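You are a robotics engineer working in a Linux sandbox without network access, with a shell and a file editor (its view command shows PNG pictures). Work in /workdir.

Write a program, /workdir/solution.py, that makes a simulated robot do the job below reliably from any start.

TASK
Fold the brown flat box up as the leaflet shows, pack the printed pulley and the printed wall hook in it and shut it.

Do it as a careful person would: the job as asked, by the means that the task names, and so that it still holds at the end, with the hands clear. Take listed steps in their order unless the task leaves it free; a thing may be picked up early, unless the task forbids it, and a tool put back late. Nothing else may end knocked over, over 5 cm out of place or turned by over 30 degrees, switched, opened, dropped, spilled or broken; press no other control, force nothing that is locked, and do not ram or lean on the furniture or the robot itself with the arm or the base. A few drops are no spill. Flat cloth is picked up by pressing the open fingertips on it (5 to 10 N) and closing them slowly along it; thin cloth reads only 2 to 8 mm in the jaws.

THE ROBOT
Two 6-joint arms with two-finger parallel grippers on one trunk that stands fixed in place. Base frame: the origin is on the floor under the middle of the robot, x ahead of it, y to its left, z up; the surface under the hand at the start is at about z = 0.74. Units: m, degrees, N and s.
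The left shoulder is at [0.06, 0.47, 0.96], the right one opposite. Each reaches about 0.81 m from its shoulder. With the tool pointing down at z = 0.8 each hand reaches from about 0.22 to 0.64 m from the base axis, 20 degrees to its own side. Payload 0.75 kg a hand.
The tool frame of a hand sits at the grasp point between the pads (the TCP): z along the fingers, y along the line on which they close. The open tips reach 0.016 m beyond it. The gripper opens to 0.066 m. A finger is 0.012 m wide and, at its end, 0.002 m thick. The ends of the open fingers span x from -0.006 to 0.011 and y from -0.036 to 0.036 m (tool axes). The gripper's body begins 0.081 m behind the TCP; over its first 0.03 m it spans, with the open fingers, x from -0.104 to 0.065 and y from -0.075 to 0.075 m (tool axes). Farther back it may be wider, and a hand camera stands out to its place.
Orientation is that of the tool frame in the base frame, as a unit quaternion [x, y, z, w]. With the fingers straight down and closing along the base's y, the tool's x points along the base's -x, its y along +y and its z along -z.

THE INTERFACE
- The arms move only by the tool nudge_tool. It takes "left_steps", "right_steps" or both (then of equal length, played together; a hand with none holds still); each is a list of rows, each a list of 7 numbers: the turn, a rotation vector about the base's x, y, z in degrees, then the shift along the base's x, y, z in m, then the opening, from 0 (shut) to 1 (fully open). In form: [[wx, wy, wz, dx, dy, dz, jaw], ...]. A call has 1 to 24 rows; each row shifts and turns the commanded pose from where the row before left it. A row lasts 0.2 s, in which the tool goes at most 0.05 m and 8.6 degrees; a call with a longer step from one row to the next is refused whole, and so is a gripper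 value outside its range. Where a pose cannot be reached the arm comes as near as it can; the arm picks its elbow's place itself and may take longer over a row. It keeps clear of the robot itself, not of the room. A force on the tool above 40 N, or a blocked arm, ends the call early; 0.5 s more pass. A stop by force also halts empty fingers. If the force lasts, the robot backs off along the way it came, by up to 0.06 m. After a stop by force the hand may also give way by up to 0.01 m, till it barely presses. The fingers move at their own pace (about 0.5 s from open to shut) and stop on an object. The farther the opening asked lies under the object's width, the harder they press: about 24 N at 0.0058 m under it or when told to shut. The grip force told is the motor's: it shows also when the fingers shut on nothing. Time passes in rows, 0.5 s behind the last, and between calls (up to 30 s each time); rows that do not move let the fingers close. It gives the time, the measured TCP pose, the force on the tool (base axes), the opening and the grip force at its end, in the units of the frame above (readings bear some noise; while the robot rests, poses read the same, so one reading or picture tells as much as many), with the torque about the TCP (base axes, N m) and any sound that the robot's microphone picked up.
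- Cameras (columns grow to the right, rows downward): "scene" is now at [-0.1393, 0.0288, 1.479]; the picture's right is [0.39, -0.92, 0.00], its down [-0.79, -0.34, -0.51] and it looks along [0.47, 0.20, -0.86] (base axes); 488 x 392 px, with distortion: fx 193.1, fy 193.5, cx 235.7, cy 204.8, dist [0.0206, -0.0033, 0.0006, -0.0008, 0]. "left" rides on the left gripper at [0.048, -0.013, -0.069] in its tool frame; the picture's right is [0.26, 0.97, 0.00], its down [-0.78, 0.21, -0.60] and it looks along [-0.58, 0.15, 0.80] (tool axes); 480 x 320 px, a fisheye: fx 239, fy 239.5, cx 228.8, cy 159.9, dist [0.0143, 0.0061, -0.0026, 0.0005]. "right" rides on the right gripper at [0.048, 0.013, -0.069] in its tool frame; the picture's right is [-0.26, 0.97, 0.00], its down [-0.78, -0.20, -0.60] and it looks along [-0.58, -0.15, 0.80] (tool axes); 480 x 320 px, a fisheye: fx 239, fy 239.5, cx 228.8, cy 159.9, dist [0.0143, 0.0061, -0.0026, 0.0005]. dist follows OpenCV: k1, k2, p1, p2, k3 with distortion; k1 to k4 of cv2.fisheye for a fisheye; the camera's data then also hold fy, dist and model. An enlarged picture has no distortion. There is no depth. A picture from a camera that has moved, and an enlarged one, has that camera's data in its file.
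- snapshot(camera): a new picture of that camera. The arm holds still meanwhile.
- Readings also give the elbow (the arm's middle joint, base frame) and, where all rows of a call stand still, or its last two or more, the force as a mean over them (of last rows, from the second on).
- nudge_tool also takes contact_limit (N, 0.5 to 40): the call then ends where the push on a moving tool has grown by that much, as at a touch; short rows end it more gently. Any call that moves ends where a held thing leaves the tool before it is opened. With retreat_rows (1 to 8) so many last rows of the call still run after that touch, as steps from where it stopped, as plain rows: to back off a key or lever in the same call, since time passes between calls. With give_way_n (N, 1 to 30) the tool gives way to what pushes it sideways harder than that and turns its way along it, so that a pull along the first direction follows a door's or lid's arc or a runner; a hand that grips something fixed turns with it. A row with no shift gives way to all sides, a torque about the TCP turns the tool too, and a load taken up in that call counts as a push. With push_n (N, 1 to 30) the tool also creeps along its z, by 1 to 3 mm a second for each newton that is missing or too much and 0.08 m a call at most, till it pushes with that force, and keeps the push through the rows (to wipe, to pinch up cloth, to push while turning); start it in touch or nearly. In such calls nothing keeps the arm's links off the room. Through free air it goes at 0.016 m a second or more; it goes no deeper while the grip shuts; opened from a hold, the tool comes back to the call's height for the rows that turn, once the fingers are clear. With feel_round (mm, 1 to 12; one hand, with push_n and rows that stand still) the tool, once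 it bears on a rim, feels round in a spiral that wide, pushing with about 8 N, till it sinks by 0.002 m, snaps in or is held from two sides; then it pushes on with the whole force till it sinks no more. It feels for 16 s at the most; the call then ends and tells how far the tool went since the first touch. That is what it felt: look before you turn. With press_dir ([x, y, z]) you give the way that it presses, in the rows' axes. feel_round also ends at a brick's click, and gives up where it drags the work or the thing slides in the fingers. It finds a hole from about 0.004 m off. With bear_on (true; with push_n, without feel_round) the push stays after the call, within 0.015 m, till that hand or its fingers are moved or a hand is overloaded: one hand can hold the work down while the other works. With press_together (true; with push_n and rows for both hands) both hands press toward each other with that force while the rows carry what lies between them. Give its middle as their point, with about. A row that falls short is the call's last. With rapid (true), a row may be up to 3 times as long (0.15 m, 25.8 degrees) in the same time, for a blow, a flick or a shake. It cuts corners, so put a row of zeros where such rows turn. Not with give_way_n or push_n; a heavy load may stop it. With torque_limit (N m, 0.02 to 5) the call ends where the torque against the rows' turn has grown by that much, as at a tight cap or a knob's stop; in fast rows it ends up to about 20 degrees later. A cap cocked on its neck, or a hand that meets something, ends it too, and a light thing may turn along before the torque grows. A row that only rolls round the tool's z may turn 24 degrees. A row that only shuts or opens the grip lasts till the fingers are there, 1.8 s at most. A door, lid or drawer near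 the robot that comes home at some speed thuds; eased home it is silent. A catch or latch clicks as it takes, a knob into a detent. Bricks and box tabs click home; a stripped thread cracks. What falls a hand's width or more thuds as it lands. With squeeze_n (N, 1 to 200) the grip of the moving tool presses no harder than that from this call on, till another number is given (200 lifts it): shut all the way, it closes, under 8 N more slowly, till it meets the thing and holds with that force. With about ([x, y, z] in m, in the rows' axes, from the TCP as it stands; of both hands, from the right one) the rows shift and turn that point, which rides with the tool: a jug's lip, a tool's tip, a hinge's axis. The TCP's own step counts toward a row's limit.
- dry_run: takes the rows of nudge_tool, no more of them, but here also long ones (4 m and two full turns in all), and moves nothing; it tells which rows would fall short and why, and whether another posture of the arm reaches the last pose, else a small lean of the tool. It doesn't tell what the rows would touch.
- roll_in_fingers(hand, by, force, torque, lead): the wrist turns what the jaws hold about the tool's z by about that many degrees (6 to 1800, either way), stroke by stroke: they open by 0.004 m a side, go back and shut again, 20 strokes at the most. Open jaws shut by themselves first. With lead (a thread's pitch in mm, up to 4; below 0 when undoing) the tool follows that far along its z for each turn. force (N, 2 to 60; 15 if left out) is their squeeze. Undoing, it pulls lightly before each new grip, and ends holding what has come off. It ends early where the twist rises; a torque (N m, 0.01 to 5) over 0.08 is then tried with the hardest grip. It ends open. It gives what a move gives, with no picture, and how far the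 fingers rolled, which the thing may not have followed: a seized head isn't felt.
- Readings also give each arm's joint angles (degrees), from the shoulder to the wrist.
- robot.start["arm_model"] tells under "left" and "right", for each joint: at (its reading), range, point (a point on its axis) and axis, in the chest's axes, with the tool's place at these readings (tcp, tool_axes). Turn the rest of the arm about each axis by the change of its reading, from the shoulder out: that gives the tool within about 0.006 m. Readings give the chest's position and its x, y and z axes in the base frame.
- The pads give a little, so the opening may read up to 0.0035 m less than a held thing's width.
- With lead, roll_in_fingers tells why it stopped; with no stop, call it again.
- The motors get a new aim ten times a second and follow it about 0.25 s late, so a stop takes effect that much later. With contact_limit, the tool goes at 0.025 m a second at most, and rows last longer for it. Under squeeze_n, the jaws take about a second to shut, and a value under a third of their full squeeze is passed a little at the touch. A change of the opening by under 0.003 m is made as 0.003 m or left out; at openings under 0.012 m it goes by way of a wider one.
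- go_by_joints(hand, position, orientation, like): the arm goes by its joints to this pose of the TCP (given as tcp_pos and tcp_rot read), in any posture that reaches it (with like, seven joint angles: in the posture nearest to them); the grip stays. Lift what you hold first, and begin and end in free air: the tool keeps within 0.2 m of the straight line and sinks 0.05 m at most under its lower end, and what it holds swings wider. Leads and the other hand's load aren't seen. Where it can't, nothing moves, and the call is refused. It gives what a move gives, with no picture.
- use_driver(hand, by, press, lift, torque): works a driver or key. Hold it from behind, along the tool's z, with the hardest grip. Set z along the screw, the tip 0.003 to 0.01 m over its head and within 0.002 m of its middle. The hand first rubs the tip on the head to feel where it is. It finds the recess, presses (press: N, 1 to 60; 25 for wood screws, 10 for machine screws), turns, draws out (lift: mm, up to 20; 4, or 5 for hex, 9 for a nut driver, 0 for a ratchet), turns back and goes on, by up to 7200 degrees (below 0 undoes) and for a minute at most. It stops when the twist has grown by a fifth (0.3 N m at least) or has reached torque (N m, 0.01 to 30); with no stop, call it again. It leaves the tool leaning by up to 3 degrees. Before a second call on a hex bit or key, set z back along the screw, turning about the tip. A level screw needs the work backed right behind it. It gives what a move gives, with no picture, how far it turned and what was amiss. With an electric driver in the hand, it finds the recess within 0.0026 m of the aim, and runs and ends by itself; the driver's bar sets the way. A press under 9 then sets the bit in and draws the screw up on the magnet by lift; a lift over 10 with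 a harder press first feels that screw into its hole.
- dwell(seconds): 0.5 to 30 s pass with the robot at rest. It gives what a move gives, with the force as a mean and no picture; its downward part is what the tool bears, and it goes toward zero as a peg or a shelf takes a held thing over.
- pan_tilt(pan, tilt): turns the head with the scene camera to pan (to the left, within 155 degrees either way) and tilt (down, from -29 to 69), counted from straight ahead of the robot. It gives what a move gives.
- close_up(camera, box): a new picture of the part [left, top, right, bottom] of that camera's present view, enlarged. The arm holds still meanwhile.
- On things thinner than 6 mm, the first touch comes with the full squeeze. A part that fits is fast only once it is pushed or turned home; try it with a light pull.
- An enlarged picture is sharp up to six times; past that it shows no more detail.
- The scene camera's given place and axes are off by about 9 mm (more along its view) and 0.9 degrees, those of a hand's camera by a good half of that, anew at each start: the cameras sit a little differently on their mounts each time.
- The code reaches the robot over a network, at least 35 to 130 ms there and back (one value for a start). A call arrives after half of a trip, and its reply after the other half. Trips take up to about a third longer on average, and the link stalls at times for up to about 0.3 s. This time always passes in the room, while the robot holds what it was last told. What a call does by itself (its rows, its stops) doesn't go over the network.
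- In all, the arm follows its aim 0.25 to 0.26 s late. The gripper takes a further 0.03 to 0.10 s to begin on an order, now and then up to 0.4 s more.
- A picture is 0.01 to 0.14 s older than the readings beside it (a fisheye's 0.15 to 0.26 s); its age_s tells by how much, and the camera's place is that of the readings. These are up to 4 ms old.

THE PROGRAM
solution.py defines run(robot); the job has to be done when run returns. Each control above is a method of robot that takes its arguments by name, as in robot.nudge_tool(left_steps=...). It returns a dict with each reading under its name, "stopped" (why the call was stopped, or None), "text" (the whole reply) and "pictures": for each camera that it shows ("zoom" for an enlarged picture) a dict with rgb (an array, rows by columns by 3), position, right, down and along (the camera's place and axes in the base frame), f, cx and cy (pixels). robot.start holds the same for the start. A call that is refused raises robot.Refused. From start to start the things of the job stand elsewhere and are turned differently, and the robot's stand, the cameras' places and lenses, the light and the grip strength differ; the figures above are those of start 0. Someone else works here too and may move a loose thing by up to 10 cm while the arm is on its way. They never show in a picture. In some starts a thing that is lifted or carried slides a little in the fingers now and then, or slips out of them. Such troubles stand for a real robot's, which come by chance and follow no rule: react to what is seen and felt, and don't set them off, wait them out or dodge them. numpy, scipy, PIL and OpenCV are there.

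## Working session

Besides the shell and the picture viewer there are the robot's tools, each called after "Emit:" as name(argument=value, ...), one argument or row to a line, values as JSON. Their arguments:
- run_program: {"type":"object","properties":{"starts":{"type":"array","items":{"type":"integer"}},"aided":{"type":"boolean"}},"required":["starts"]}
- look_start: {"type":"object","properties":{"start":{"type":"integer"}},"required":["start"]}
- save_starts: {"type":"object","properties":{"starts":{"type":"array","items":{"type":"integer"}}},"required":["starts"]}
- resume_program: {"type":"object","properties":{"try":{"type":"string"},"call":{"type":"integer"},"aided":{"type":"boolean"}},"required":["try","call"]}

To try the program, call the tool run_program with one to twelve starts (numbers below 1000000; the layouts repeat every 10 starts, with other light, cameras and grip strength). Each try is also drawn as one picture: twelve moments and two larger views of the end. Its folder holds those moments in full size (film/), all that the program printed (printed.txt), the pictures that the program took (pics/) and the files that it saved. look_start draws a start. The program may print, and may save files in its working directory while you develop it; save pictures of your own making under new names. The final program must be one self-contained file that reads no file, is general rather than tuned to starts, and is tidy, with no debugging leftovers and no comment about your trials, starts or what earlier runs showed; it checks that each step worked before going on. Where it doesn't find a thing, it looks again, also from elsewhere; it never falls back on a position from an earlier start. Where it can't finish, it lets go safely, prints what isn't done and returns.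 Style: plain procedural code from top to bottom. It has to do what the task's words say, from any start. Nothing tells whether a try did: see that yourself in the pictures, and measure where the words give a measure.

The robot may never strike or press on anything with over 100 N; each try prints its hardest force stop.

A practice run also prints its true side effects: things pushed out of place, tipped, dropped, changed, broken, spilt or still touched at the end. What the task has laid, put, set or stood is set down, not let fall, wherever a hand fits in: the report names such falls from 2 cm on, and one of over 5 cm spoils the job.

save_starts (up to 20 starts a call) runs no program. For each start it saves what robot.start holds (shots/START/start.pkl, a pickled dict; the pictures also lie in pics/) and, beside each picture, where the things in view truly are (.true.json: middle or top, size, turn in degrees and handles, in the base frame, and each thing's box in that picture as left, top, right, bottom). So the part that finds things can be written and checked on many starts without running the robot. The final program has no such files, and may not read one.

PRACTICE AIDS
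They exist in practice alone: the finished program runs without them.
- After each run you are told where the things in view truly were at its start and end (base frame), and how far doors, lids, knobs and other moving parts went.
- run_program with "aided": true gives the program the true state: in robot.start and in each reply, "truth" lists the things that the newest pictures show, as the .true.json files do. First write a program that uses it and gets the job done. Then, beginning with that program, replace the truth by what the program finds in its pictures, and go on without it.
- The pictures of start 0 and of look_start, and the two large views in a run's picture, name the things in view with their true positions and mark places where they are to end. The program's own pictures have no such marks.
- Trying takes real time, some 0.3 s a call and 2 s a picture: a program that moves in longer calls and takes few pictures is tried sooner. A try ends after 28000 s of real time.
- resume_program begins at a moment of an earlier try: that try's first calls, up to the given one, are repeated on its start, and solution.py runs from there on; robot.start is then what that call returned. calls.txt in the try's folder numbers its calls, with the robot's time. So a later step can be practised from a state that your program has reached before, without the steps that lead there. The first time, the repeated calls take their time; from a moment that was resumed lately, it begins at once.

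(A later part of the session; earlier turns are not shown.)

```bash
cd /workdir; cat src/c_model.py src/d_see.py
```

```text
# ---------------------------------------------------------------- the box as hinged panels
# Box frame: origin under the middle of the bottom, X toward the far side wall, Y toward the front wall, Z up.

def blank_panels():
    """name: (parent, a point of the crease, its axis, outline), all in the flat blank."""
    def mirrored(half):
        return half + [(-x, y) for x, y in half[::-1]]

    panels = {
        'bottom': (None, None, None, mirrored([(.0815, -.0767), (.0815, .0767)])),
        'front': ('bottom', (0, .0767), (1, 0), mirrored([(.082, .0767), (.082, .125)])),
        'top': ('front', (0, .125), (1, 0), mirrored([(.0785, .125), (.0785, .1316)])),
        'inner': ('top', (0, .1316), (1, 0),
                  mirrored([(.0785, .1316), (.0757, .178), (.062, .178), (.060, .181), (.029, .181), (.027, .178)])),
        'back': ('bottom', (0, -.0767), (-1, 0), mirrored([(.0805, -.1247), (.0805, -.0767)])),
        'lid': ('back', (0, -.1247), (-1, 0), mirrored([(.077, -.2676), (.077, -.1247)])),
        'flap': ('lid', (0, -.2676), (-1, 0), mirrored([(.060, -.308), (.0715, -.2676)]))}
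    side = [(.0815, -.0735), (.129, -.0735), (.129, .0735), (.0815, .0735)]
    front_ear = [(.084, .0735), (.127, .0735), (.127, .1135), (.117, .1333), (.084, .1333)]
    back_ear = [(.084, -.129), (.117, -.129), (.127, -.109), (.127, -.0735), (.084, -.0735)]
    wing = [(.077, -.2615), (.116, -.246), (.116, -.1755), (.109, -.161), (.101, -.149), (.092, -.139),
            (.084, -.1335), (.077, -.1315)]
    for where, s in (('far', 1), ('near', -1)):
        for name, parent, point, axis, outline in (
                ('side', 'bottom', (s * .0815, 0), (0, -s), side),
                ('front ear', where + ' side', (0, .0735), (1, 0), front_ear),
                ('back ear', where + ' side', (0, -.0735), (-1, 0), back_ear),
                ('wing', 'lid', (s * .077, 0), (0, -s), wing)):
            panels[where + ' ' + name] = (parent, point, axis, [(s * x, y) for x, y in outline][::s])
    return panels


PANELS = blank_panels()
THICK = 0.003


def cut_edges(step=0.005):
    """Points (x, y, outward nx, ny) along each panel's share of the blank's outline."""
    outlines = {name: np.array(panel[3], 'float32') for name, panel in PANELS.items()}
    edges = {}
    for name, outline in outlines.items():
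        points = []
        for a, b in zip(outline, np.roll(outline, -1, 0)):
            along = unit(b - a)
            out = np.array([along[1], -along[0]])
            n = int(np.linalg.norm(b - a) / step)
            for i in range(n):
                p = a + (b - a) * (i + 0.5) / n
                beyond = tuple(float(v) for v in 1000 * (p + 0.005 * out))
                if all(cv2.pointPolygonTest(1000 * o, beyond, False) < 0 for o in outlines.values()):
                    points.append([*p, *out])
        edges[name] = np.array(points).reshape(-1, 4)
    return edges


CUT_EDGES = cut_edges()


def panel_frames(folds):
    """For each panel the turn and shift that take it from the flat blank to where these folds put it."""
    frames = {'bottom': (np.eye(3), np.zeros(3))}
    for name, (parent, point, axis, _) in PANELS.items():
        if parent:
            R = turn(np.array([*axis, 0.0]) * folds.get(name, 0))
            c = np.array([*point, THICK / 2])
            A, a = frames[parent]
            frames[name] = (A @ R, A @ (c - R @ c) + a)
    return frames


def from_box(points, pose=None):
    x, y, yaw = S['box'] if pose is None else pose
    return np.asarray(points, float) @ rz(yaw).T + [x, y, TABLE]


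def to_box(points):
    x, y, yaw = S['box']
    return (np.asarray(points, float) - [x, y, TABLE]) @ rz(yaw)


def box_tool(azimuth, tilt, roll=0.0):
    return tool(S['box'][2] + azimuth, tilt, roll)


# ---------------------------------------------------------------- cameras

def camera_axes(pic):
    return np.column_stack([pic['right'], pic['down'], pic['along']])


def placed(pic, position, axes):
    return dict(pic, position=position, right=axes[:, 0], down=axes[:, 1], along=axes[:, 2])


def nudged(pic, x):
    """The picture with its camera shifted by x[:3] (mm) and turned by x[3:] (degrees)."""
    return placed(pic, pic['position'] + np.asarray(x[:3]) / 1000, turn(x[3:]) @ camera_axes(pic))


def on_hand(pic, zero, mount):
    """A hand camera's picture, placed by the joints' zeros and the mount's error."""
    hand, (p0, R0) = pic['hand'], pic['read']
    p, R = forward(hand, inverse(hand, p0, R0) + zero)
    return placed(pic, p + R @ (R0.T @ (pic['told'][0] - p0) + mount[:3] / 1000), R @ turn(mount[3:]) @ R0.T @ pic['told'][1])


def corrected(pic):
    if 'hand' in pic:
        return on_hand(pic, S['zero'][pic['hand']], S['mount'][pic['hand']])
    return nudged(placed(pic, *pic['told']), S['mount']['scene'])


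def take(camera, box=None):
    """A picture, or an enlarged part of one, with its camera where the calibration puts it."""
    if box is None:
        pic = note(S['robot'].snapshot(camera=camera))['pictures'][camera]
    else:
        pic = note(S['robot'].close_up(camera=camera, box=[int(round(v)) for v in box]))['pictures']['zoom']
    pic = dict(pic, told=(np.array(pic['position']), camera_axes(pic)))
    if camera in HANDS:
        pic.update(hand=camera, read=read_pose(camera))
    return corrected(pic)


def close_look(centre, half):
    """The scene camera's enlarged view of what lies within about `half` of a point."""
    scene = corrected(S['scene'])
    u, v = project(scene, centre)[0]
    k = half * scene['f'] / ((centre - scene['position']) @ scene['along'])
    height, width = scene['rgb'].shape[:2]
    wide = k * width / height
    u, v = np.clip(u, wide, width - wide), np.clip(v, k, height - k)
    return take('scene', [u - wide, v - k, u + wide, v + k])


def project(pic, points):
    x, y, z = ((np.atleast_2d(points) - pic['position']) @ camera_axes(pic)).T
    k = pic.get('dist')
    if pic.get('model') == 'fisheye':
        r = np.hypot(x, y) + 1e-12
        t = np.arctan2(r, z)
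        s = t * (1 + k[0] * t ** 2 + k[1] * t ** 4 + k[2] * t ** 6 + k[3] * t ** 8) / r
        a, b = x * s, y * s
    else:
        z = np.maximum(z, 1e-4)
        a, b = x / z, y / z
        if k is not None:
            r2 = a * a + b * b
            s = 1 + k[0] * r2 + k[1] * r2 ** 2 + k[4] * r2 ** 3
            a, b = (a * s + 2 * k[2] * a * b + k[3] * (r2 + 2 * a * a),
                    b * s + k[2] * (r2 + 2 * b * b) + 2 * k[3] * a * b)
    return np.column_stack([pic['cx'] + pic['f'] * a, pic['cy'] + pic.get('fy', pic['f']) * b])


def sample(image, uv):
    uv = np.clip(uv, -1e4, 1e4).astype('float32')
    return cv2.remap(image, uv[..., 0], uv[..., 1], cv2.INTER_LINEAR, borderValue=(np.nan,) * 4)


def top_view(pic, xs, ys, z):
    """The picture's colours on a level grid (rows along x, columns along y)."""
    X, Y = np.meshgrid(xs, ys, indexing='ij')
    uv = project(pic, np.column_stack([X.ravel(), Y.ravel(), np.full(X.size, z)]))
    return sample(pic['rgb'].astype('float32'), uv.reshape(*X.shape, 2))


def brownness(pic):
    if 'brown' not in pic:
        rgb = cv2.GaussianBlur(pic['rgb'].astype('float32'), (0, 0), 0.8)
        brown = rgb[..., 0] - rgb[..., 2]
        if 'hand' in pic:
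            dark = (rgb.sum(2) < 0.3 * np.percentile(rgb.sum(2), 80)).astype('uint8')
            dark = cv2.dilate(cv2.morphologyEx(dark, cv2.MORPH_OPEN, np.ones((7, 7))), np.ones((5, 5)))
            brown[dark > 0] = np.nan
        pic['brown'] = brown
    return pic['brown']


def flat_outline(names):
    """Points on the upper cut edges of these flat panels, and points just outside them (box frame)."""
    e = np.vstack([CUT_EDGES[n] for n in names])
    points = np.column_stack([e[:, :2], np.full(len(e), THICK)])
    return points, np.column_stack([e[:, 2:], np.zeros(len(e))])


def find_outline(pic, points, outward, reach):
    """Where the card's colour ends, within `reach` pixels across each outline point: pixels, normals, found."""
    brown = brownness(pic)
    uv = project(pic, points)
    along = project(pic, points + 0.001 * np.cross(UP, outward)) - uv
    normal = np.column_stack([along[:, 1], -along[:, 0]])
    normal /= np.linalg.norm(normal, axis=1)[:, None] + 1e-9
    normal *= np.sign(((project(pic, points + 0.001 * outward) - uv) * normal).sum(1))[:, None]
    s = np.arange(-reach - 2, reach + 2.01, 0.5)
    profile = sample(brown, uv[:, None] + s[None, :, None] * normal[:, None])
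    fall, s = np.nan_to_num(profile[:, :-6] - profile[:, 6:]), s[3:-3]
    i = np.clip((fall * (1 - 0.3 * np.abs(s) / reach)).argmax(1), 1, len(s) - 2)
    a, b, c = (fall[np.arange(len(uv)), i + d] for d in (-1, 0, 1))
    offset = s[i] + 0.5 * np.clip(0.5 * (a - c) / np.minimum(a - 2 * b + c, -1e-6), -1, 1)
    found = (b > 0.25 * (np.nanpercentile(brown, 90) - np.nanpercentile(brown, 10))) & (b >= a) & (b >= c)
    return uv + offset[:, None] * normal, normal, found


def outline_errors(pic, points, match):
    pixels, normal, found = match
    return ((project(pic, points[found]) - pixels[found]) * normal[found]).sum(1)


def fit_flat(pics, names, pose, reaches):
    """The box's pose that lays these flat panels' outline on the pictures, and how many points agree."""
    points, outward = flat_outline(names)
    scale = np.array([0.001, 0.001, 0.3])
    pose = np.array(pose, float)
    for reach in reaches:
        matches = [find_outline(pic, from_box(points, pose), outward @ rz(pose[2]).T, reach) for pic in pics]

        def errors(x):
            world = from_box(points, pose + x * scale)
            return np.concatenate([outline_errors(pic, world, m) for pic, m in zip(pics, matches)] + [0.05 * x])

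        fit = least_squares(errors, np.zeros(3), loss='cauchy', f_scale=max(reach / 5, 0.7))
        pose += fit.x * scale
    return pose, int((np.abs(fit.fun[:-3]) < 1.5).sum())


def search_blank(scene):
    """The flat blank's rough pose: where its shape best covers brown and is ringed by something else."""
    cell = 0.005
    xs, ys = np.arange(-0.1, 1.05, cell), np.arange(-0.85, 0.85, cell)
    r, g, b = np.nan_to_num(top_view(scene, xs, ys, TABLE)).transpose(2, 0, 1)
    warmth = (r - b) / (r + g + b + 30)
    low, high = np.percentile(warmth[70:150, 100:240], [20, 92])
    card = (np.clip((warmth - low) / (high - low), 0, 1) * (g < r) * (g > b)).astype('float32')
    best = (-1, None)
    for yaw in range(-180, 180, 4):
        shape = np.zeros((141, 141), 'uint8')
        for panel in PANELS.values():
            corners = np.array(panel[3]) @ rz(yaw)[:2, :2].T / cell + 70
            cv2.fillPoly(shape, [np.round(corners[:, ::-1]).astype('int32')], 1)
        ring = cv2.dilate(shape, np.ones((7, 7))) - shape
        score = cv2.matchTemplate(card, (shape / shape.sum() - ring / ring.sum()).astype('float32'), cv2.TM_CCORR)
        i, j = np.unravel_index(score.argmax(), score.shape)
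        if score[i, j] > best[0]:
            best = (score[i, j], (xs[i + 70], ys[j + 70], yaw))
    return best


def locate_blank():
    for pan, tilt in ((None, None), (-15, 55), (15, 45)):
        if pan is not None:
            note(S['robot'].pan_tilt(pan=pan, tilt=tilt))
        S['scene'] = take('scene')
        score, pose = search_blank(S['scene'])
        if score > 0.3:
            pic = close_look(from_box([0, -0.06, 0], pose), 0.24)
            S['box'], agree = fit_flat([pic], PANELS, pose, (14, 8, 4))
            if agree > 100:
                return pic
    raise Failed('the flat box was not found')


def fit_camera(pic, points, outward, reaches):
    """The outline's pixels in a picture whose camera may stand well off its told place."""
    x = np.zeros(6)
    for reach in reaches:
        match = find_outline(nudged(pic, x), points, outward, reach)
        x = least_squares(lambda x: np.r_[outline_errors(nudged(pic, x), points, match), x / [15, 15, 15, 4, 4, 4] * reach / 6],
                          x, loss='cauchy', f_scale=max(reach / 5, 0.5)).x
    pixels, normal, found = match
    found[found] = np.abs(outline_errors(nudged(pic, x), points, match)) < 0.8
    return pixels, normal, found


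def calibration_views(hand):
    """Joint angles from which a hand's camera sees the blank, with the wrist turned in different ways."""
    side = 1 if hand == 'left' else -1
    centre = from_box([0, -0.05, 0])
    views = []
    for roll, tilt, lean, height in ((0, 35, 0, 0.23), (-60, 25, 30, 0.17), (-110, 30, -10, 0.21), (-40, 10, -40, 0.15),
                                     (30, 40, -35, 0.14), (100, 30, 15, 0.20), (70, 15, 45, 0.15), (0, 45, 35, 0.17)):
        bearing = heading(centre - SHOULDER[hand])
        R = tool(bearing + side * lean, tilt, side * roll)
        sight = R @ unit([-0.4, 0, 0.9])
        p = centre + sight * (height + 0.07) / min(sight[2], -0.75) - R @ [0.048, 0, -0.069]
        p[2] = TABLE + height
        p[0] = np.clip(p[0], 0.30 + 0.1 * R[0, 2], 0.52)
        for _ in range(40):
            q = joints_for(hand, p, R)
            if q[1] < 60 and q[2] > 35:
                break
            p[:2] -= 0.01 * unit((p - SHOULDER[hand])[:2])
        if joint_margin(q) > 5:
            views.append(q)
    return views


def fingertip_pixels(pics):
    """The corners of the two open fingertips in a hand's pictures: the tops of what stays dark in all of them."""
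    grey = np.median([pic['rgb'].mean(2) for pic in pics], axis=0).astype('float32')
    grey = cv2.resize(grey, None, fx=4, fy=4, interpolation=cv2.INTER_CUBIC)
    dark = cv2.morphologyEx((grey < 0.6 * np.median(grey[:400])).astype('uint8'), cv2.MORPH_OPEN, np.ones((3, 3)))
    _, labels = cv2.connectedComponents(dark)
    pixels = []
    for s, middle in zip((-1, 1), project(pics[0], finger_points(pics[0], [0.005, 0.042, -0.01]))):
        v, u = np.nonzero(labels == labels[int(4 * middle[1]), int(4 * middle[0])])
        top = np.argmin(v + 0.5 * s * u)
        pixels.append([(u[top] + 0.5) / 4 - 0.5, (v[top] + 0.5) / 4 - 0.5])
    return np.array(pixels)


def finger_points(pic, point):
    """A point of one open finger and its twin on the other, where they were when the picture was taken."""
    p, R = forward(pic['hand'], inverse(pic['hand'], *pic['read']) + S['zero'][pic['hand']])
    return p + (np.array([[1, -1, 1], [1, 1, 1]]) * point) @ R.T


def adjust_cameras(shots, tips):
    """Fit joint zeros, camera mounts and the blank's pose to the outlines and fingertips that the pictures show."""
    points, _ = flat_outline(PANELS)
    pose = S['box'].copy()
    spread = np.r_[np.tile([0.8, 0.8, 0.8, 2.5, 2.5, 4, 4, 4, 4, 0.4, 0.4, 0.4], 2), 7, 7, 9, 0.7, 0.7, 0.7]

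    def unpack(x):
        for i, hand in enumerate(HANDS):
            S['zero'][hand], S['mount'][hand] = x[12 * i:12 * i + 6], x[12 * i + 6:12 * i + 12]
        S['mount']['scene'] = x[24:30]
        S['box'] = pose + x[30:] * [0.001, 0.001, 0.3]

    def errors(x):
        unpack(x)
        return np.concatenate([outline_errors(corrected(pic), from_box(points), match)[::2] / 1.5 for pic, match in shots]
                              + [(project(corrected(pic), finger_points(pic, TIP_CORNER)) - pixels).ravel() / 0.8 for pic, pixels in tips]
                              + [x[:30] / spread, x[30:] / 30])

    start = np.r_[S['zero']['left'], S['mount']['left'], S['zero']['right'], S['mount']['right'], S['mount']['scene'], 0, 0, 0]
    unpack(least_squares(errors, start, loss='soft_l1', x_scale='jac', max_nfev=25).x)
    return [np.sqrt(np.mean(outline_errors(corrected(pic), from_box(points), match) ** 2)) for pic, match in shots]


def calibrate():
    """Use the flat blank as a target to find the joints' zeros and where the three cameras really sit."""
    points, outward = flat_outline(PANELS)
    for _ in range(4):
        before = locate_blank()
        pose = S['box'].copy()
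        pics = [before]
        for hand in HANDS:
            for q in calibration_views(hand):
                swing({hand: q}, OPENING, rest=3)
                pics.append(take(hand))
            swing({hand: park_joints(hand)})
        pics.append(locate_blank())
        if np.all(np.abs(S['box'] - pose) < [0.002, 0.002, 0.5]):
            break
    else:
        raise Failed('the flat box did not lie still')
    seen = [[pic for pic in pics if pic.get('hand') == hand] for hand in HANDS]
    tips = [(own[0], fingertip_pixels(own)) for own in seen]
    for reaches in ((40, 25, 14, 7, 3), (8, 4, 2)):
        shots = [(pic, fit_camera(corrected(pic), from_box(points), outward @ rz(S['box'][2]).T,
                                  reaches if 'hand' in pic else (6, 3))) for pic in pics]
        shots = [shot for shot in shots if shot[1][2].sum() > 50]
        errors = adjust_cameras(shots, tips)
    S['dbg'] = (pics, tips, errors)
    for hand in HANDS:
        hold_joints(hand, S['aim'][hand])
    for hand in HANDS:
        if sum(e < 2 and shot[0].get('hand') == hand for e, shot in zip(errors, shots)) < 4:
            raise Failed('the %s hand camera could not be calibrated' % hand)


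def begin(robot):
    S.clear()
    S.update(robot=robot, reading=robot.start, aim={}, goal={}, way={}, command={}, opening=dict.fromkeys(HANDS, OPENING), folds={},
             zero={hand: np.zeros(6) for hand in HANDS}, mount={camera: np.zeros(6) for camera in (*HANDS, 'scene')})
    for hand in HANDS:
        S['way'][hand] = np.array([0, 0.3, 0, 0, 0, 0])
        S['command'][hand] = command_for(hand, read_joints(hand), S['way'][hand])
        hold_joints(hand, read_joints(hand))
    swing({hand: park_joints(hand) for hand in HANDS})
    note(robot.pan_tilt(pan=0, tilt=52))
```

```bash
cd /workdir; cat src/e_fold.py; cat dev/mk.sh dev/dbg.py dev/l.sh dev/geo.py dev/t7.py dev/t8.py
```

```text
# ---------------------------------------------------------------- holding, shifting and folding

P = {'ears': lambda e: ((0, -e * 0.042), 90 * e, 32, 180, 0.012), 'front': ((0, -0.034), 90, 32, 180, 0.012), 'eartilt': 22}
SIDE = {'left': 1, 'right': -1}
OTHER = {'left': 'right', 'right': 'left'}
END = np.array([0.0025, 0.0, 0.016])
HEEL = np.array([0.0085, 0.0, 0.016])


def wait(seconds):
    note(S['robot'].dwell(seconds=seconds))


def box_vector(v):
    return rz(S['box'][2]) @ np.asarray(v, float)


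def leaned(R, outward, degrees):
    """The tool leant so that its body hangs out along a direction of the box."""
    return turn(degrees * np.cross(UP, box_vector(outward))) @ R


def pad(R, outward, opening, point=END):
    """The tip of the finger that stands farther out along a direction of the box."""
    return point + [0, np.sign(R[:, 1] @ box_vector(outward)) * opening / 2, 0]


def fly(hand, p, R, point=END, opening=None, height=0.11):
    """Rise, cross over at a safe height and come down to a place."""
    now = S['goal'][hand][0] + S['goal'][hand][1] @ END
    if now[2] < TABLE + height:
        line(hand, [way(np.r_[now[:2], TABLE + height], speed=0.025)], END)
    swing({hand: joints_for(hand, np.r_[p[:2], max(p[2], TABLE + height)], R, point)}, opening, rest=0)
    line(hand, [way(p, speed=0.025)], point)


def stand_back(*hands):
    for hand in hands:
        now = S['goal'][hand][0] + S['goal'][hand][1] @ END
        if now[2] < TABLE + 0.11:
            line(hand, [way(np.r_[now[:2], TABLE + 0.11], speed=0.025)], END)
    swing({hand: inverse(hand, np.array([0.38, 0.27 * SIDE[hand] - 0.07, 0.98]), tool(-60 * SIDE[hand], 10)) for hand in hands}, OPENING)


def heel(R):
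    """The middle between the fingertips' lowest corners."""
    return np.array([0.0085 if R[2, 0] < 0 else -0.003, 0.0, 0.016])


def hold(hand, place, azimuth, tilt, roll=0, opening=OPENING, force=6):
    """Hold the card down with the fingertips."""
    point = heel(box_tool(azimuth, tilt, roll))
    fly(hand, from_box([*place, 0.02]), box_tool(azimuth, tilt, roll), point, opening)
    line(hand, [way(from_box([*place, THICK])), way(push=-force * UP)], point, rest=1)


def let_go(hand):
    point = heel(S['goal'][hand][1])
    p = tip_at(hand, point)
    line(hand, [way(p, speed=0.008), way(p + 0.02 * UP)], point)


def together(ways, point):
    """Both hands go through their waypoints in step."""
    tracks = {hand: line_track(hand, ways[hand], point) for hand in ways}
    n = max(len(track) for track in tracks.values())
    for hand, track in tracks.items():
        table = np.array([[*S['aim'][hand], S['opening'][hand]]] + [[*q, opening] for q, opening in track])
        steps = np.column_stack([np.interp(np.linspace(0, 1, n + 1)[1:], np.linspace(0, 1, len(table)), column) for column in table.T])
        tracks[hand] = [(step[:6], step[6]) for step in steps]
    return play(tracks, rest=1)


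def shift_box(pose):
    """Slide the box to a pose, with one hand on its bottom and one on its lid."""
    places = {'left': (0, 0.02), 'right': (0, -0.19)}
    tools = {}
    for hand, place in places.items():
        ends = [(from_box([*place, 0], at) - SHOULDER[hand])[:2] for at in (S['box'], pose)]
        tools[hand] = tool(heading(sum(ends)), np.clip(300 * (max(map(np.linalg.norm, ends)) - 0.55), 10, 38))
        fly(hand, from_box([*place, 0.02]), tools[hand], HEEL, 0.008)
    together({hand: [way(from_box([*place, THICK])), way(push=-4 * UP)] for hand, place in places.items()}, HEEL)
    S['box'] = np.array(pose, float)
    goals = {hand: from_box([*place, THICK]) for hand, place in places.items()}
    together({hand: [way(goal, push=-4 * UP, speed=0.012)] for hand, goal in goals.items()}, HEEL)
    together({hand: [way(goal + (goal - tip_at(hand, HEEL)) * [1, 1, 0], push=-4 * UP)] for hand, goal in goals.items()}, HEEL)
    together({hand: [way(tip_at(hand, HEEL)), way(tip_at(hand, HEEL) + 0.02 * UP)] for hand in HANDS}, HEEL)
    stand_back(*HANDS)
    locate()


def pry(hand, edge, outward, azimuth, tilt=0, angle=24):
    """Raise a flat panel's cut edge: nip it against a fingertip that stands on the card, and roll over that tip."""
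    edge, outward = np.array([*edge, 0.0]), np.array([*outward, 0.0])
    upright = box_tool(azimuth, tilt)
    point = HEEL if tilt else END

    def nip(inward, height, roll, opening, force):
        R = leaned(upright, -outward, roll)
        inner = from_box(edge - inward * outward + height * UP)
        return way(inner + R @ (point - pad(R, -outward, opening, point)), R, opening, -force * UP, 0.008)

    first = nip(0.060, 0.02, -3, OPENING, 0)
    fly(hand, first['p'], first['R'], point, OPENING)
    line(hand, [nip(0.060, 0.004, -3, OPENING, 0), nip(0.060, 0.004, -2.5, OPENING, 8)], point, rest=1)
    line(hand, [nip(0.054, 0.004, -2.5, 0.050, 8)], point, rest=3)
    line(hand, [nip(0.054, 0.004, angle, 0.045, 8)], point, rest=1)
    held = S['reading'][hand + '_grasp_force'] > 3
    wait(4)
    line(hand, [nip(0.054, 0.004, angle, 0.045, 1), nip(0.056, 0.006, angle, OPENING, 0), nip(0.056, 0.04, angle, OPENING, 0)], point)
    return held


def sweep(hand, crease, outward, width, azimuth, tilt, lean, angle, name):
    """Get a fingertip under a raised edge, push the panel over to an angle and hold it there while the crease sets."""
    crease, outward = np.array([*crease, THICK / 2]), np.array([*outward, 0.0])
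    R = leaned(box_tool(azimuth, tilt), outward, lean)
    tip = pad(R, outward, OPENING, HEEL)

    def arc(a, force, radius=width - 0.009):
        along, normal = (np.cos(np.radians(b)) * outward + np.sin(np.radians(b)) * UP for b in (a, a + 90))
        return way(from_box(crease + radius * along - 0.0015 * normal), push=force * box_vector(normal))

    outside = from_box(crease + (width + 0.008) * outward)
    fly(hand, outside + 0.015 * UP, R, tip, OPENING)
    line(hand, [way(outside, speed=0.006), arc(4, 0)], tip)
    line(hand, [arc(a, min(a / 25, 3)) for a in np.linspace(15, angle, 9)], tip, rest=1)
    wait(8)
    line(hand, [arc(a, 0) for a in np.linspace(angle - 15, 0.6 * angle - 20, 4)], tip)
    S['folds'][name] = 0.6 * angle


def fold_side(s):
    where = 'far' if s > 0 else 'near'
    pry('right', (s * 0.129, -0.055), (s, 0), 90, angle=28)
    stand_back('right')
    locate()
    hold('left', (-s * 0.015, 0.05), -90, 30)
    sweep('right', (s * 0.0815, -0.045), (s, 0), 0.0475, 90, 22 if s < 0 else 28, 18 if s < 0 else 12, 135, where + ' side')
    let_go('left')
    stand_back(*HANDS)
    locate()


def fold_ear(hand, s):
    """Take an ear by its faces, turn it round its crease and hold it there while the crease sets."""
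    e = SIDE[hand]

    def at(angle, height=0.031, opening=None):
        along = np.array([-s * np.sin(np.radians(angle)), e * np.cos(np.radians(angle)), 0])
        return way(from_box([s * 0.085, e * 0.0735, height] + 0.034 * along), box_tool(heading(-along), 0), opening, speed=0.012)

    first = at(0)
    fly(hand, first['p'], first['R'], END, 0.03)
    line(hand, [at(0, opening=0)], END, rest=2)
    most = 100
    while most < 128 and joint_margin(joints_for(hand, at(most)['p'], at(most)['R'], END)) > 3:
        most += 1
    line(hand, [at(a) for a in np.linspace(12, most, 12)], END)
    wait(8)
    rest = 0.6 * most
    line(hand, [at(a) for a in np.linspace(most - 12, rest, 4)] + [at(rest, opening=0.025), at(rest, 0.065)], END)
    S['folds'][('far ' if s > 0 else 'near ') + ('front ear' if e > 0 else 'back ear')] = rest


def fold_ears(hand):
    e = SIDE[hand]
    hold(OTHER[hand], *P['ears'](e))
    for s in (-1, 1):
        fold_ear(hand, s)
    let_go(OTHER[hand])
    stand_back(*HANDS)
    locate()


def on_panel(name, point, folds):
    """Where a point of the flat blank gets to with these folds."""
    A, a = panel_frames(folds)[name]
    return from_box(A @ np.asarray(point, float) + a)


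def on_inner_wall(along, wall, over):
    """A point of the inner wall's outer face and the way into the card there (box frame), for these two bends."""
    A, a = panel_frames({'front': wall, 'top': min(over / 2, 10), 'inner': over - min(over / 2, 10)})['inner']
    return A @ [0.0, 0.1316 + along, 0] + a, A[:, 2]


def curl_front():
    """Raise the front wall by the inner wall's end, which bends the inner wall over toward the box."""
    def at(along, wall, over, force=0.0):
        p, normal = on_inner_wall(along, wall, over)
        return way(from_box(p), push=force * box_vector(normal), speed=0.006)

    R = leaned(box_tool(0, 0), (0, 1, 0), 35)
    tip = pad(R, (0, 1, 0), OPENING)
    fly('left', from_box([0, 0.187, 0.015]), R, tip, OPENING)
    line('left', [way(from_box([0, 0.187, 0.0015]), speed=0.006), at(0.037, 1, 4)], tip)
    line('left', [at(0.036, wall, over, min(wall / 30, 2)) for wall, over in ((10, 15), (24, 22), (38, 25), (52, 25), (66, 25), (80, 25))], tip)
    wait(6)
    line('left', [at(0.036, wall, 20) for wall in (65, 50, 35)], tip)
    S['folds'].update(front=46, top=6, inner=6)


def crease_top():
    """Take the inner wall by its faces and bend it over on the lowered front wall, so that it stays bent."""
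    def at(wall, over, force=0.0, along=0.019, opening=None):
        p, normal = on_inner_wall(along, wall, over)
        return way(from_box(p + 0.0015 * normal), leaned(box_tool(0, 0), (0, 1, 0), 90 - wall - over), opening, -force * UP, 0.007)

    line('left', [at(46, 12, along=0.06), at(46, 12), at(46, 12, opening=0)], END, rest=2)
    line('left', [at(*w) for w in ((44, 35, 1), (40, 60, 2), (36, 82, 2), (33, 104, 2))], END)
    wait(8)
    line('left', [at(38, 85), at(43, 64), at(43, 64, opening=0.025), at(43, 64, along=0.065)], END)
    S['folds'].update(front=42, top=5, inner=58)


def lock_front():
    """One finger outside the front wall, the other rolls the inner wall down till its tabs click."""
    def span(along, wall, over, outside, height, inward=0.0, down=0.0):
        p, normal = on_inner_wall(along, wall, over)
        back = np.array([0, 0.0767 + outside, height])
        lean = np.degrees(np.arctan2(p[2] - back[2], back[1] - p[1]))
        return way(from_box((p + back) / 2), leaned(box_tool(0, 0), (0, 1, 0), lean), np.linalg.norm(p - back),
                   box_vector([0, -inward, -down]), 0.005)

    first = span(0.037, 30, 52, 0.088, 0.045)
    fly('left', first['p'], first['R'], END, first['opening'])
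    for w in ((0.037, 45, 70, 0.060, 0.046, 0.5), (0.037, 58, 85, 0.036, 0.040, 1, 0.5), (0.037, 70, 92, 0.013, 0.030, 1.5, 1),
              (0.037, 80, 94, 0.007, 0.031, 2.5, 1.5), (0.037, 86, 106, 0.004, 0.031, 3, 2.5), (0.037, 88, 122, 0.003, 0.030, 3, 3),
              (0.036, 89, 140, 0.002, 0.026, 3, 3), (0.035, 90, 156, 0.0015, 0.022, 3, 3)):
        line('left', [span(*w)], END)
    line('left', [way(from_box([0, 0.0735, 0.019]), box_tool(0, 0), 0.008, box_vector([0, -2, -3]))], END, rest=2)
    text = line('left', [way(opening=0)], END, rest=4)
    S['folds'].update(front=90, top=90, inner=90)
    line('left', [way(opening=0.03), way(from_box([0, 0.0735, 0.07]))], END)


def fold_front():
    pry('left', (0, 0.178), (0, 1), 0, angle=28)
    stand_back('left')
    locate()
    hold('right', *P['front'], force=8)
    curl_front()
    let_go('right')
    stand_back('right')
    crease_top()
    stand_back('left')
    locate()
    hold('right', *P['front'], force=8)
    lock_front()
    let_go('right')
    stand_back(*HANDS)


def locate():
    pic = close_look(from_box([0, -0.06, 0]), 0.2)
    frames = panel_frames(S['folds'])
    flat = [name for name in PANELS if frames[name][0][2, 2] > 0.999]
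    S['box'], agree = fit_flat([pic], flat, S['box'], (14, 8, 4))
    return agree
#!/bin/bash
cd /workdir; cat src/*.py dev/dbg.py - > solution.py

# ======== development aids
import builtins, pickle, glob, time
np.set_printoptions(precision=4,suppress=True,linewidth=200)
D={'n':0,'truth':{}}
def print(*a,**k):
    with open('log.txt','a') as f: builtins.print(*a,file=f,**k)
_note=note
def note(r):
    D['n']+=1
    for t in r.get('truth',[]): D['truth'][t['name'].replace('brown flat box ','')]=t
    if 'clock' in r:
        extra=[l for l in r['text'].split('\n') if not l.startswith(('clock','left_','right_','chest','head pan','left joints allow','right joints allow'))]
        if extra: print('   !',D['n'],extra)
    return _note(r)
SHORT={'right side':'sN','left side':'sF','right front ear':'fN','left front ear':'fF','right back ear':'bN','left back ear':'bF','front wall':'F','wall top':'T','inner wall':'I','back wall':'B','lid':'L','right lid wing':'wN','left lid wing':'wF','lid flap':'P'}
def fm(v,k=1,d=0): return '['+' '.join(f'{x*k:.{d}f}' for x in v)+']'
def truebox():
    b=D['truth']['brown flat box']; return np.array([*b['centre'][:2],(b['yaw'])%360-180])
def tstate(ang=None):
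    T=D['truth']; b=T.get('brown flat box')
    if not b: return ''
    return ' '.join(['box',fm(to_box(b['centre']),1000),f"{truebox()[2]-S['box'][2]:.0f}/{b['tilt']}"]+[f"{s}={T[n]['now']:.0f}" for n,s in SHORT.items() if n in T and (s in ang.split() if ang else abs(T[n]['now'])>1.5)])
def show(h,tag='',ang=None,point=TIP):
    save(D['n'],True); p,R,_=S['goal'][h]; t=tip_at(h,point)
    print(D['n'],tag,h[0],'tip',fm(to_box(t),1000),'err',fm(to_box(t)-to_box(p+R@point),1000),'F',fm(np.array(S['reading'][h+'_force'])@rz(S['box'][2])),tstate(ang))
def save(tag,quiet=False):
    a={k:v for k,v in S.items() if k not in('robot','dbg')}
    a['reading']={k:v for k,v in a['reading'].items() if k not in('pictures','truth')}
    if 'scene' in a: a['scene']={k:(v if k!='rgb' else v.shape) for k,v in a['scene'].items() if k!='brown'}
    pickle.dump((a,D),open(f'state_{tag}.pkl','wb'))
    if not quiet: print('SAVED',tag,'call',D['n'])
def load(robot,run,tag):
    st=open('/workdir/dev/start.txt').read().strip() if False else '*'
    a,b=pickle.load(open(glob.glob(f'/workdir/runs/{run}*/state_{tag}.pkl')[0],'rb')); S.update(a); D.update(b); S['robot']=robot
    if isinstance(S['scene']['rgb'],tuple): S['scene']['rgb']=np.zeros(S['scene']['rgb'],'uint8')
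bp=lambda *p: from_box(p)
def look(X=0,Y=0,half=0.14): return close_look(bp(X,Y,0.03),half)
def bR(az,tilt,lean=0,roll=0):
    return rz(S['box'][2]) @ ry(lean) @ tool(az,tilt,roll)
def goto(hand,p,R,point=TIP,opening=None):
    swing({hand:joints_for(hand,p,R,point)},opening)

import sys as _sys
def where(skip=('line','attempt','wait','play','swing','where','_w','report','run','<module>','<lambda>')):
    f=_sys._getframe(1); out=[]
    while f:
        if f.f_code.co_name in globals() and f.f_code.co_name not in skip: out.append((f.f_code.co_name,f.f_lineno-f.f_code.co_firstlineno))
        f=f.f_back
    return out
_line,_wait,_locate,_standback=line,wait,locate,stand_back
def _changes():
    T=D['truth']; b=T.get('brown flat box'); last=D.setdefault('last',{})
    if not b: return ''
    o=[]
    for n,s in SHORT.items():
        if n in T and abs(T[n]['now']-last.get(s,0))>1.5: last[s]=T[n]['now']; o.append(f"{s}={last[s]:.0f}")
    return ' '.join(['box',fm(to_box(b['centre']),1000),f"{(truebox()[2]-S['box'][2]+180)%360-180:.0f}/{b['tilt']:.0f}"]+o)
def line(hand,ways,point=TIP,rest=0,**o):
    t=_line(hand,ways,point,rest,**o); w=where() or [('run',0)]
    if not S.get('offline'):
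        save(D['n'],True)
        if w[0][0] not in D.get('quiet',('fly','stand_back','let_go')):
            p,R,_=S['goal'][hand]; a=tip_at(hand,point); r=S['reading']
            print(D['n'],'%s:%d'%w[0],hand[0],fm(to_box(a),1000),'e',fm(to_box(a)-to_box(p+R@point),1000),'F',fm(np.array(r[hand+'_force'])@rz(S['box'][2])),f"g{gap(hand)*1000:.0f}/{r[hand+'_grasp_force']:.0f}",_changes())
            if D.get('film') and w[0][0] in D['film']: look(*D.get('at',(0,0,0.16)))
    return t
def locate(*a,**k):
    r=_locate(*a,**k) if not S.get('offline') else 999
    if not S.get('offline'): save(D['n'],True); print(D['n'],'located',fm(S['box'],1,3),r,tstate(),'t=%.0f'%S['reading']['clock'])
    return r
#!/bin/bash
cd /workdir; d=$(ls -d runs/* | tail -1); echo $d; cat $d/log.txt | cut -c1-260; python3 dev/sheet.py l "${1:-:}" ${2:-4} ${3:-1} >/dev/null 2>&1
# offline kinematic checker: records the tracks instead of sending them
exec(open('/workdir/dev/off.py').read())
from scipy.spatial import ConvexHull
import itertools
def boxpts(x,y,z): return np.array(list(itertools.product(x,y,z)),float)
def pieces(hand,g):
    out={}
    for s in (1,-1):
        pts=np.vstack([boxpts((-.003,.0085),(g/2,g/2+.002),(.016,)),boxpts((-.028,.032),(g/2,g/2+.028),(-.05,)),boxpts((-.028,.032),(g/2,g/2+.028),(-.075,))])
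        out['fing%+d'%s]=pts*[1,s,1]
    c=0.013*(1 if hand=='right' else -1)
    out['rail']=boxpts((-.02,.032),(-.075,.075),(-.105,-.075)); out['motor']=boxpts((-.035,.035),(-.04,.04),(-.13,-.095))
    out['brack']=boxpts((-.105,-.03),(-.022,.022),(-.14,-.083)); out['cam']=boxpts((.035,.065),(c-.015,c+.015),(-.095,-.062))
    out['wrist']=boxpts((-.03,.03),(-.03,.03),(-.23,-.13))
    return out
def edgepts(P,step=0.006):
    H=ConvexHull(P); E={tuple(sorted((t[i],t[(i+1)%3]))) for t in H.simplices for i in range(3)}
    return np.vstack([np.linspace(P[a],P[b],2+int(np.linalg.norm(P[a]-P[b])/step)) for a,b in E]),np.unique(H.equations.round(6),axis=0)
_c={}
def body(hand,q,g):
    key=(hand,round(g,3))
    if key not in _c: _c[key]={k:edgepts(v) for k,v in pieces(hand,key[1]).items()}
    p,R=forward(hand,q); out={k:(pts@R.T+p,np.c_[eq[:,:3]@R.T,eq[:,3]-eq[:,:3]@R.T@p]) for k,(pts,eq) in _c[key].items()}
    if 'fore' not in _c: _c['fore']=edgepts(boxpts((-.3,-.03),(-.035,.035),(-.03,.03)),0.015)
    F=rz(q[0])@ry(q[1]+q[2]-90); w=p-TOOL_LENGTH*R[:,2]; pts,eq=_c['fore']
    out['fore']=(pts@F.T+w,np.c_[eq[:,:3]@F.T,eq[:,3]-eq[:,:3]@F.T@w])
    return out
def sd(a,b): return min((a[0]@b[1][:,:3].T+b[1][:,3]).max(1).min(),(b[0]@a[1][:,:3].T+a[1][:,3]).max(1).min())
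def closest(A,B):
    return min((sd(a,b),ka,kb) for ka,a in A.items() for kb,b in B.items())
_p={n:edgepts(np.array([[x,y,z] for x,y in v[3] for z in (0,THICK)])) for n,v in PANELS.items()}
def boxbody(folds,pose=None,names=None):
    pose=S['box'] if pose is None else pose; out={}
    for n,(A,a) in panel_frames(folds).items():
        if names and n not in names: continue
        R=rz(pose[2])@A; p=from_box(a,pose); pts,eq=_p[n]
        out[n]=(pts@R.T+p,np.c_[eq[:,:3]@R.T,eq[:,3]-eq[:,:3]@R.T@p])
    return out
PLAT={'plat':edgepts(boxpts((-.1,.212),(-.7,.7),(.76,.812)),0.02)}
REC=[]; YIELD=YIELD*0
def play(tracks,rest=0,**o):
    for i in range(max(len(t) for t in tracks.values())):
        for h,t in tracks.items(): S['aim'][h],S['opening'][h]=t[min(i,len(t)-1)]
        REC.append((dict(S['aim']),dict(S['opening']),dict(S['folds']),(list(tracks)[0][0] if len(tracks)==1 else 'b')+' '+S.get('tag','')+'>'.join('%s:%d'%w for w in where()[::-1][:S.get('depth',1)])))
    for h in HANDS:
        p,R=forward(h,S['aim'][h]) if h not in S['goal'] or not S['goal'][h][2].any() else S['goal'][h][:2]
        S['reading'].update({h+'_tcp_pos':p,h+'_tcp_rot':Rotation.from_matrix(R).as_quat(),h+'_finger_gap':S['opening'][h],h+'_grasp_force':10,h+'_force':np.zeros(3)})
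    return 'click'
def learn_command(*a): pass
def wait(*a): pass
def show(*a,**k): pass
def reset(pose,folds={}):
    S.clear(); REC.clear()
    S.update(reading={},aim={},goal={},opening=dict.fromkeys(HANDS,OPENING),folds=dict(folds),zero={h:np.zeros(6) for h in HANDS},box=np.array(pose,float),offline=True)
    for h in HANDS: hold_joints(h,park_joints(h))
    play({h:[(S['aim'][h],OPENING)] for h in HANDS})
def margins():
    return {h:min((joint_margin(r[0][h]),int(np.argmin(np.minimum(r[0][h]-JOINT_LOW,JOINT_HIGH-r[0][h])))) for r in REC) for h in HANDS}
def report(step=1,lim=0.015):
    res={}
    for i,(q,g,folds,tag) in enumerate(REC[::step]):
        B={h:body(h,q[h],g[h]) for h in HANDS}; X=boxbody(folds)
        items={'hh':closest(B['left'],B['right'])}
        for h in HANDS:
            nf={k:v for k,v in B[h].items() if not k.startswith('fing')}
            items[h[0]+'box']=closest(nf,X); items[h[0]+'plat']=closest(B[h],PLAT)
            items[h[0]+'table']=min((v[0][:,2].min()-TABLE,k) for k,v in nf.items())
            if tag[0] not in (h[0],'b'): items[h[0]+'fing']=closest({k:v for k,v in B[h].items() if k.startswith('fing')},{k:v for k,v in X.items() if k not in ('bottom','lid')})
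            m=np.minimum(q[h]-JOINT_LOW,JOINT_HIGH-q[h]); items[h[0]+'joint']=(m.min()/1000,'j%d'%m.argmin())
        for k,v in items.items():
            if (tag,k) not in res or v[0]<res[tag,k][0]: res[tag,k]=(*v,i*step)
    for tag in dict.fromkeys(t for t,_ in res):
        o=' | '.join(f"{k} {v[0]*1000:.0f} {' '.join(map(str,v[1:]))}" for (t,k),v in res.items() if t==tag and v[0]<(0.005 if 'joint' in k else lim))
        if o: print(' ',tag,o)
    print('rows',len(REC))
def draw(i,az=-150,el=30,scale=1300,size=(480,400),folds=None):
    q,g,f,tag=REC[i]; polys=[]
    V=np.array([[np.sin(np.radians(-az)),np.cos(np.radians(az)),0],[0,0,0],[0,0,0]],float); d=-np.array([np.cos(np.radians(az))*np.cos(np.radians(el)),np.sin(np.radians(az))*np.cos(np.radians(el)),np.sin(np.radians(el))])
    V[2]=d; V[0]=unit(np.cross(d,UP)); V[1]=np.cross(d,V[0]); V=V@rz(S['box'][2]).T; c=from_box([0,-0.03,0.08])
    im=np.full((size[1],size[0],3),230,'uint8'); zb=np.full(im.shape[:2],9.)
    yy,xx=np.mgrid[:size[1],:size[0]]; O=c+((xx-size[0]/2)[...,None]*V[0]+(yy-size[1]/2)[...,None]*V[1])/scale
    for col,B in (((90,90,200),body('left',q['left'],g['left'])),((90,160,90),body('right',q['right'],g['right'])),((220,170,110),boxbody(folds or f))):
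        for k,(pts,eq) in B.items():
            uv=(pts-c)@V[:2].T*scale+np.array(size)/2; u0,v0=np.clip(uv.min(0).astype(int)-1,0,size); u1,v1=np.clip(uv.max(0).astype(int)+2,0,size)
            if u1<=u0 or v1<=v0: continue
            den=eq[:,:3]@V[2]; den[abs(den)<1e-9]=1e-9; t=-(O[v0:v1,u0:u1]@eq[:,:3].T+eq[:,3])/den
            tin=np.where(den<0,t,-9); hit=(tin.max(2)<np.where(den>0,t,9).min(2))&(tin.max(2)<zb[v0:v1,u0:u1])
            sh=0.55+0.45*np.abs(eq[:,:3]@unit([0.3,0.5,0.8]))[tin.argmax(2)]
            im[v0:v1,u0:u1][hit]=(sh[hit][:,None]*col).astype('uint8'); zb[v0:v1,u0:u1][hit]=tin.max(2)[hit]
    cv2.putText(im,f'{i} {tag}',(4,14),0,0.45,(0,0,0)); return im
exec(open('/workdir/dev/geo.py').read())
def attempt(label,pose,folds,f,step=3,lim=0.012):
    reset(pose,folds); print(label,pose)
    try: f()
    except Failed as e: print('  FAIL',e,REC[-1][3])
    report(step,lim)
if __name__=='__main__':
  for pose in ((0.43,-0.06,-10),(0.43,-0.07,0),(0.425,-0.05,-20)):
    attempt('sides',pose,{},lambda:(fold_side(-1),fold_side(1)))
    attempt('back ears',pose,{'near side':81,'far side':81},lambda:fold_ears('right'))
  F={'near side':81,'far side':81,'near back ear':90,'far back ear':90}
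  for pose in ((0.42,0.03,0),(0.42,0.03,10)):
    attempt('front',pose,F,lambda:(fold_ears('left'),fold_front()))
__name__='x'
exec(open('/workdir/dev/t7.py').read())
F={'near side':81,'far side':81,'near back ear':86,'far back ear':86}
attempt('back ears',(0.418,-0.054,-11.7),{'near side':81,'far side':81},lambda:fold_ears('right'),lim=0.008)
attempt('front',(0.42,0.08,0),F,lambda:(fold_ears('left'),fold_front()),lim=0.008)
```

```bash
cd /workdir; ls runs pics start0/pics | head -80; dev/l.sh; cat dev/sheet.py; cat solution.py | tail -30
```

```text
pics:

runs:
002_start5
003_start5
004_start4
005_start4
006_start4
007_start4
008_start4
009_start13
009_start4
010_start13
010_start6
011_start13
011_start6
012_start6
013_start6
014_start6
015_start13
015_start6
016_start6
017_start6
018_start6
019_start6
020_start6
021_start6
022_start6
023_start6
024_start6
025_start6
026_start6
027_start6
028_start6
029_start6

start0/pics:
000_left.json
000_left.png
000_right.json
000_right.png
000_scene.json
000_scene.png
runs/029_start6
206 crease_top:6 l [2 123 58] e [2 -1 0] F [-6 4 5] g2/22 box [2 -1 2] 0/0 fN=75 fF=76 F=46 T=4 I=8
207 crease_top:7 l [1 109 42] e [1 1 -3] F [-15 18 7] g2/22 box [1 1 2] 0/0 F=28 T=15 I=93
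209 crease_top:9 l [-0 98 98] e [-0 1 -4] F [1 1 -9] g25/0 box [0 -1 2] 0/0 F=37 T=5 I=56
212 located [0.425 0.070 0.355] 61 box [3 2 2] -0/0 sN=76 sF=75 fN=75 fF=76 bN=82 bF=83 F=37 T=5 I=56 t=450
215 hold:4 r [-1 -33 4] e [-1 1 1] F [-3 -3 19] g12/0 box [3 2 1] -0/0
218 lock_front:14 l [2 118 61] e [2 -0 1] F [-4 3 5] g45/0 box [3 2 1] -0/0 F=51
220 lock_front:14 l [1 94 56] e [1 -1 -0] F [-12 6 6] g48/0 box [3 2 1] -0/0 fN=80 fF=80 F=62 T=7 I=72
222 lock_front:14 l [1 75 48] e [1 -0 -0] F [-7 2 8] g48/0 box [3 2 1] -0/0 fN=84 fF=84 F=73 I=79
224 lock_front:14 l [1 66 47] e [1 -0 1] F [0 4 -6] g46/2 box [3 2 1] -0/0 fN=96 fF=98 F=82
226 lock_front:14 l [2 57 45] e [2 -5 4] F [-10 8 8] g45/6 box [3 2 1] -0/0 sN=78 sF=78 fN=111 fF=113 F=93
228 lock_front:14 l [2 56 48] e [2 -7 13] F [-17 17 20] g41/10 box [3 2 1] -0/0 fN=114 fF=116 T=11
230 lock_front:14 l [3 55 49] e [3 -10 21] F [-21 20 26] g39/18 box [3 1 1] -0/0 sN=80 sF=80 I=81
232 lock_front:14 l [3 55 48] e [3 -14 25] F [-0 -1 36] g39/19 box [3 1 1] -0/0
   ! 234 ['stops so far: 1, the hardest at 41 N', 'stopped in row 3 (left hand): the force on the tool passed its limit at 41 N (the readings are from after the stop); the commanded pose is now the measured one']
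FAILED a move was stopped: stopped in row 3 (left hand): the force on the tool passed its limit at 41 N (the readings are from after the stop); the commanded pose is now the measured one
import sys,glob,os
from PIL import Image,ImageDraw
import numpy as np
run=sorted(glob.glob('/workdir/runs/*'))[-1] if sys.argv[1]=='l' else glob.glob(f'/workdir/runs/{int(sys.argv[1]):03d}_*')[0]
fs=[f for f in sorted(glob.glob(run+'/pics/*.png')) if not os.path.basename(f).startswith('000')]
sel=sys.argv[2] if len(sys.argv)>2 else ':'
fs=eval(f'fs[{sel}]') if ':' in sel else [fs[int(i)] for i in sel.split(',')]
c=int(sys.argv[3]) if len(sys.argv)>3 else min(4,len(fs))
sc=float(sys.argv[4]) if len(sys.argv)>4 else 1
w,h=int(488*sc),int(392*sc)
W=Image.new('RGB',(w*c,h*((len(fs)+c-1)//c)))
for i,f in enumerate(fs):
    im=Image.open(f).convert('RGB'); a=np.array(im)/255.; a=np.clip(a/np.percentile(a,99.5),0,1)**0.7; im=Image.fromarray((a*255).astype('uint8'))
    k=min(w/im.width,h/im.height); im=im.resize((int(im.width*k),int(im.height*k)),Image.LANCZOS)
    ImageDraw.Draw(im).text((3,3),os.path.basename(f)[:-4],fill=(255,255,0))
    W.paste(im,((i%c)*w,(i//c)*h))
W.save('/tmp/all.png'); print(run,len(fs))
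    o=[]
    for n,s in SHORT.items():
        if n in T and abs(T[n]['now']-last.get(s,0))>1.5: last[s]=T[n]['now']; o.append(f"{s}={last[s]:.0f}")
    return ' '.join(['box',fm(to_box(b['centre']),1000),f"{(truebox()[2]-S['box'][2]+180)%360-180:.0f}/{b['tilt']:.0f}"]+o)
def line(hand,ways,point=TIP,rest=0,**o):
    t=_line(hand,ways,point,rest,**o); w=where() or [('run',0)]
    if not S.get('offline'):
        save(D['n'],True)
        if w[0][0] not in D.get('quiet',('fly','stand_back','let_go')):
            p,R,_=S['goal'][hand]; a=tip_at(hand,point); r=S['reading']
            print(D['n'],'%s:%d'%w[0],hand[0],fm(to_box(a),1000),'e',fm(to_box(a)-to_box(p+R@point),1000),'F',fm(np.array(r[hand+'_force'])@rz(S['box'][2])),f"g{gap(hand)*1000:.0f}/{r[hand+'_grasp_force']:.0f}",_changes())
            if D.get('film') and w[0][0] in D['film']: look(*D.get('at',(0,0,0.16)))
    return t
def locate(*a,**k):
    r=_locate(*a,**k) if not S.get('offline') else 999
    if not S.get('offline'): save(D['n'],True); print(D['n'],'located',fm(S['box'],1,3),r,tstate(),'t=%.0f'%S['reading']['clock'])
    return r
def run(robot):
    load(robot,'028_start6',202)
    try:
        D['film']=['lock_front']; D['at']=(0,0.07,0.09)
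        let_go('right'); stand_back('right')
        crease_top()
        stand_back('left')
        locate()
        hold('right', *P['front'], force=8)
        lock_front()
        let_go('right'); stand_back(*HANDS)
        look()
    except Failed as e: print('FAILED',e); look()
```

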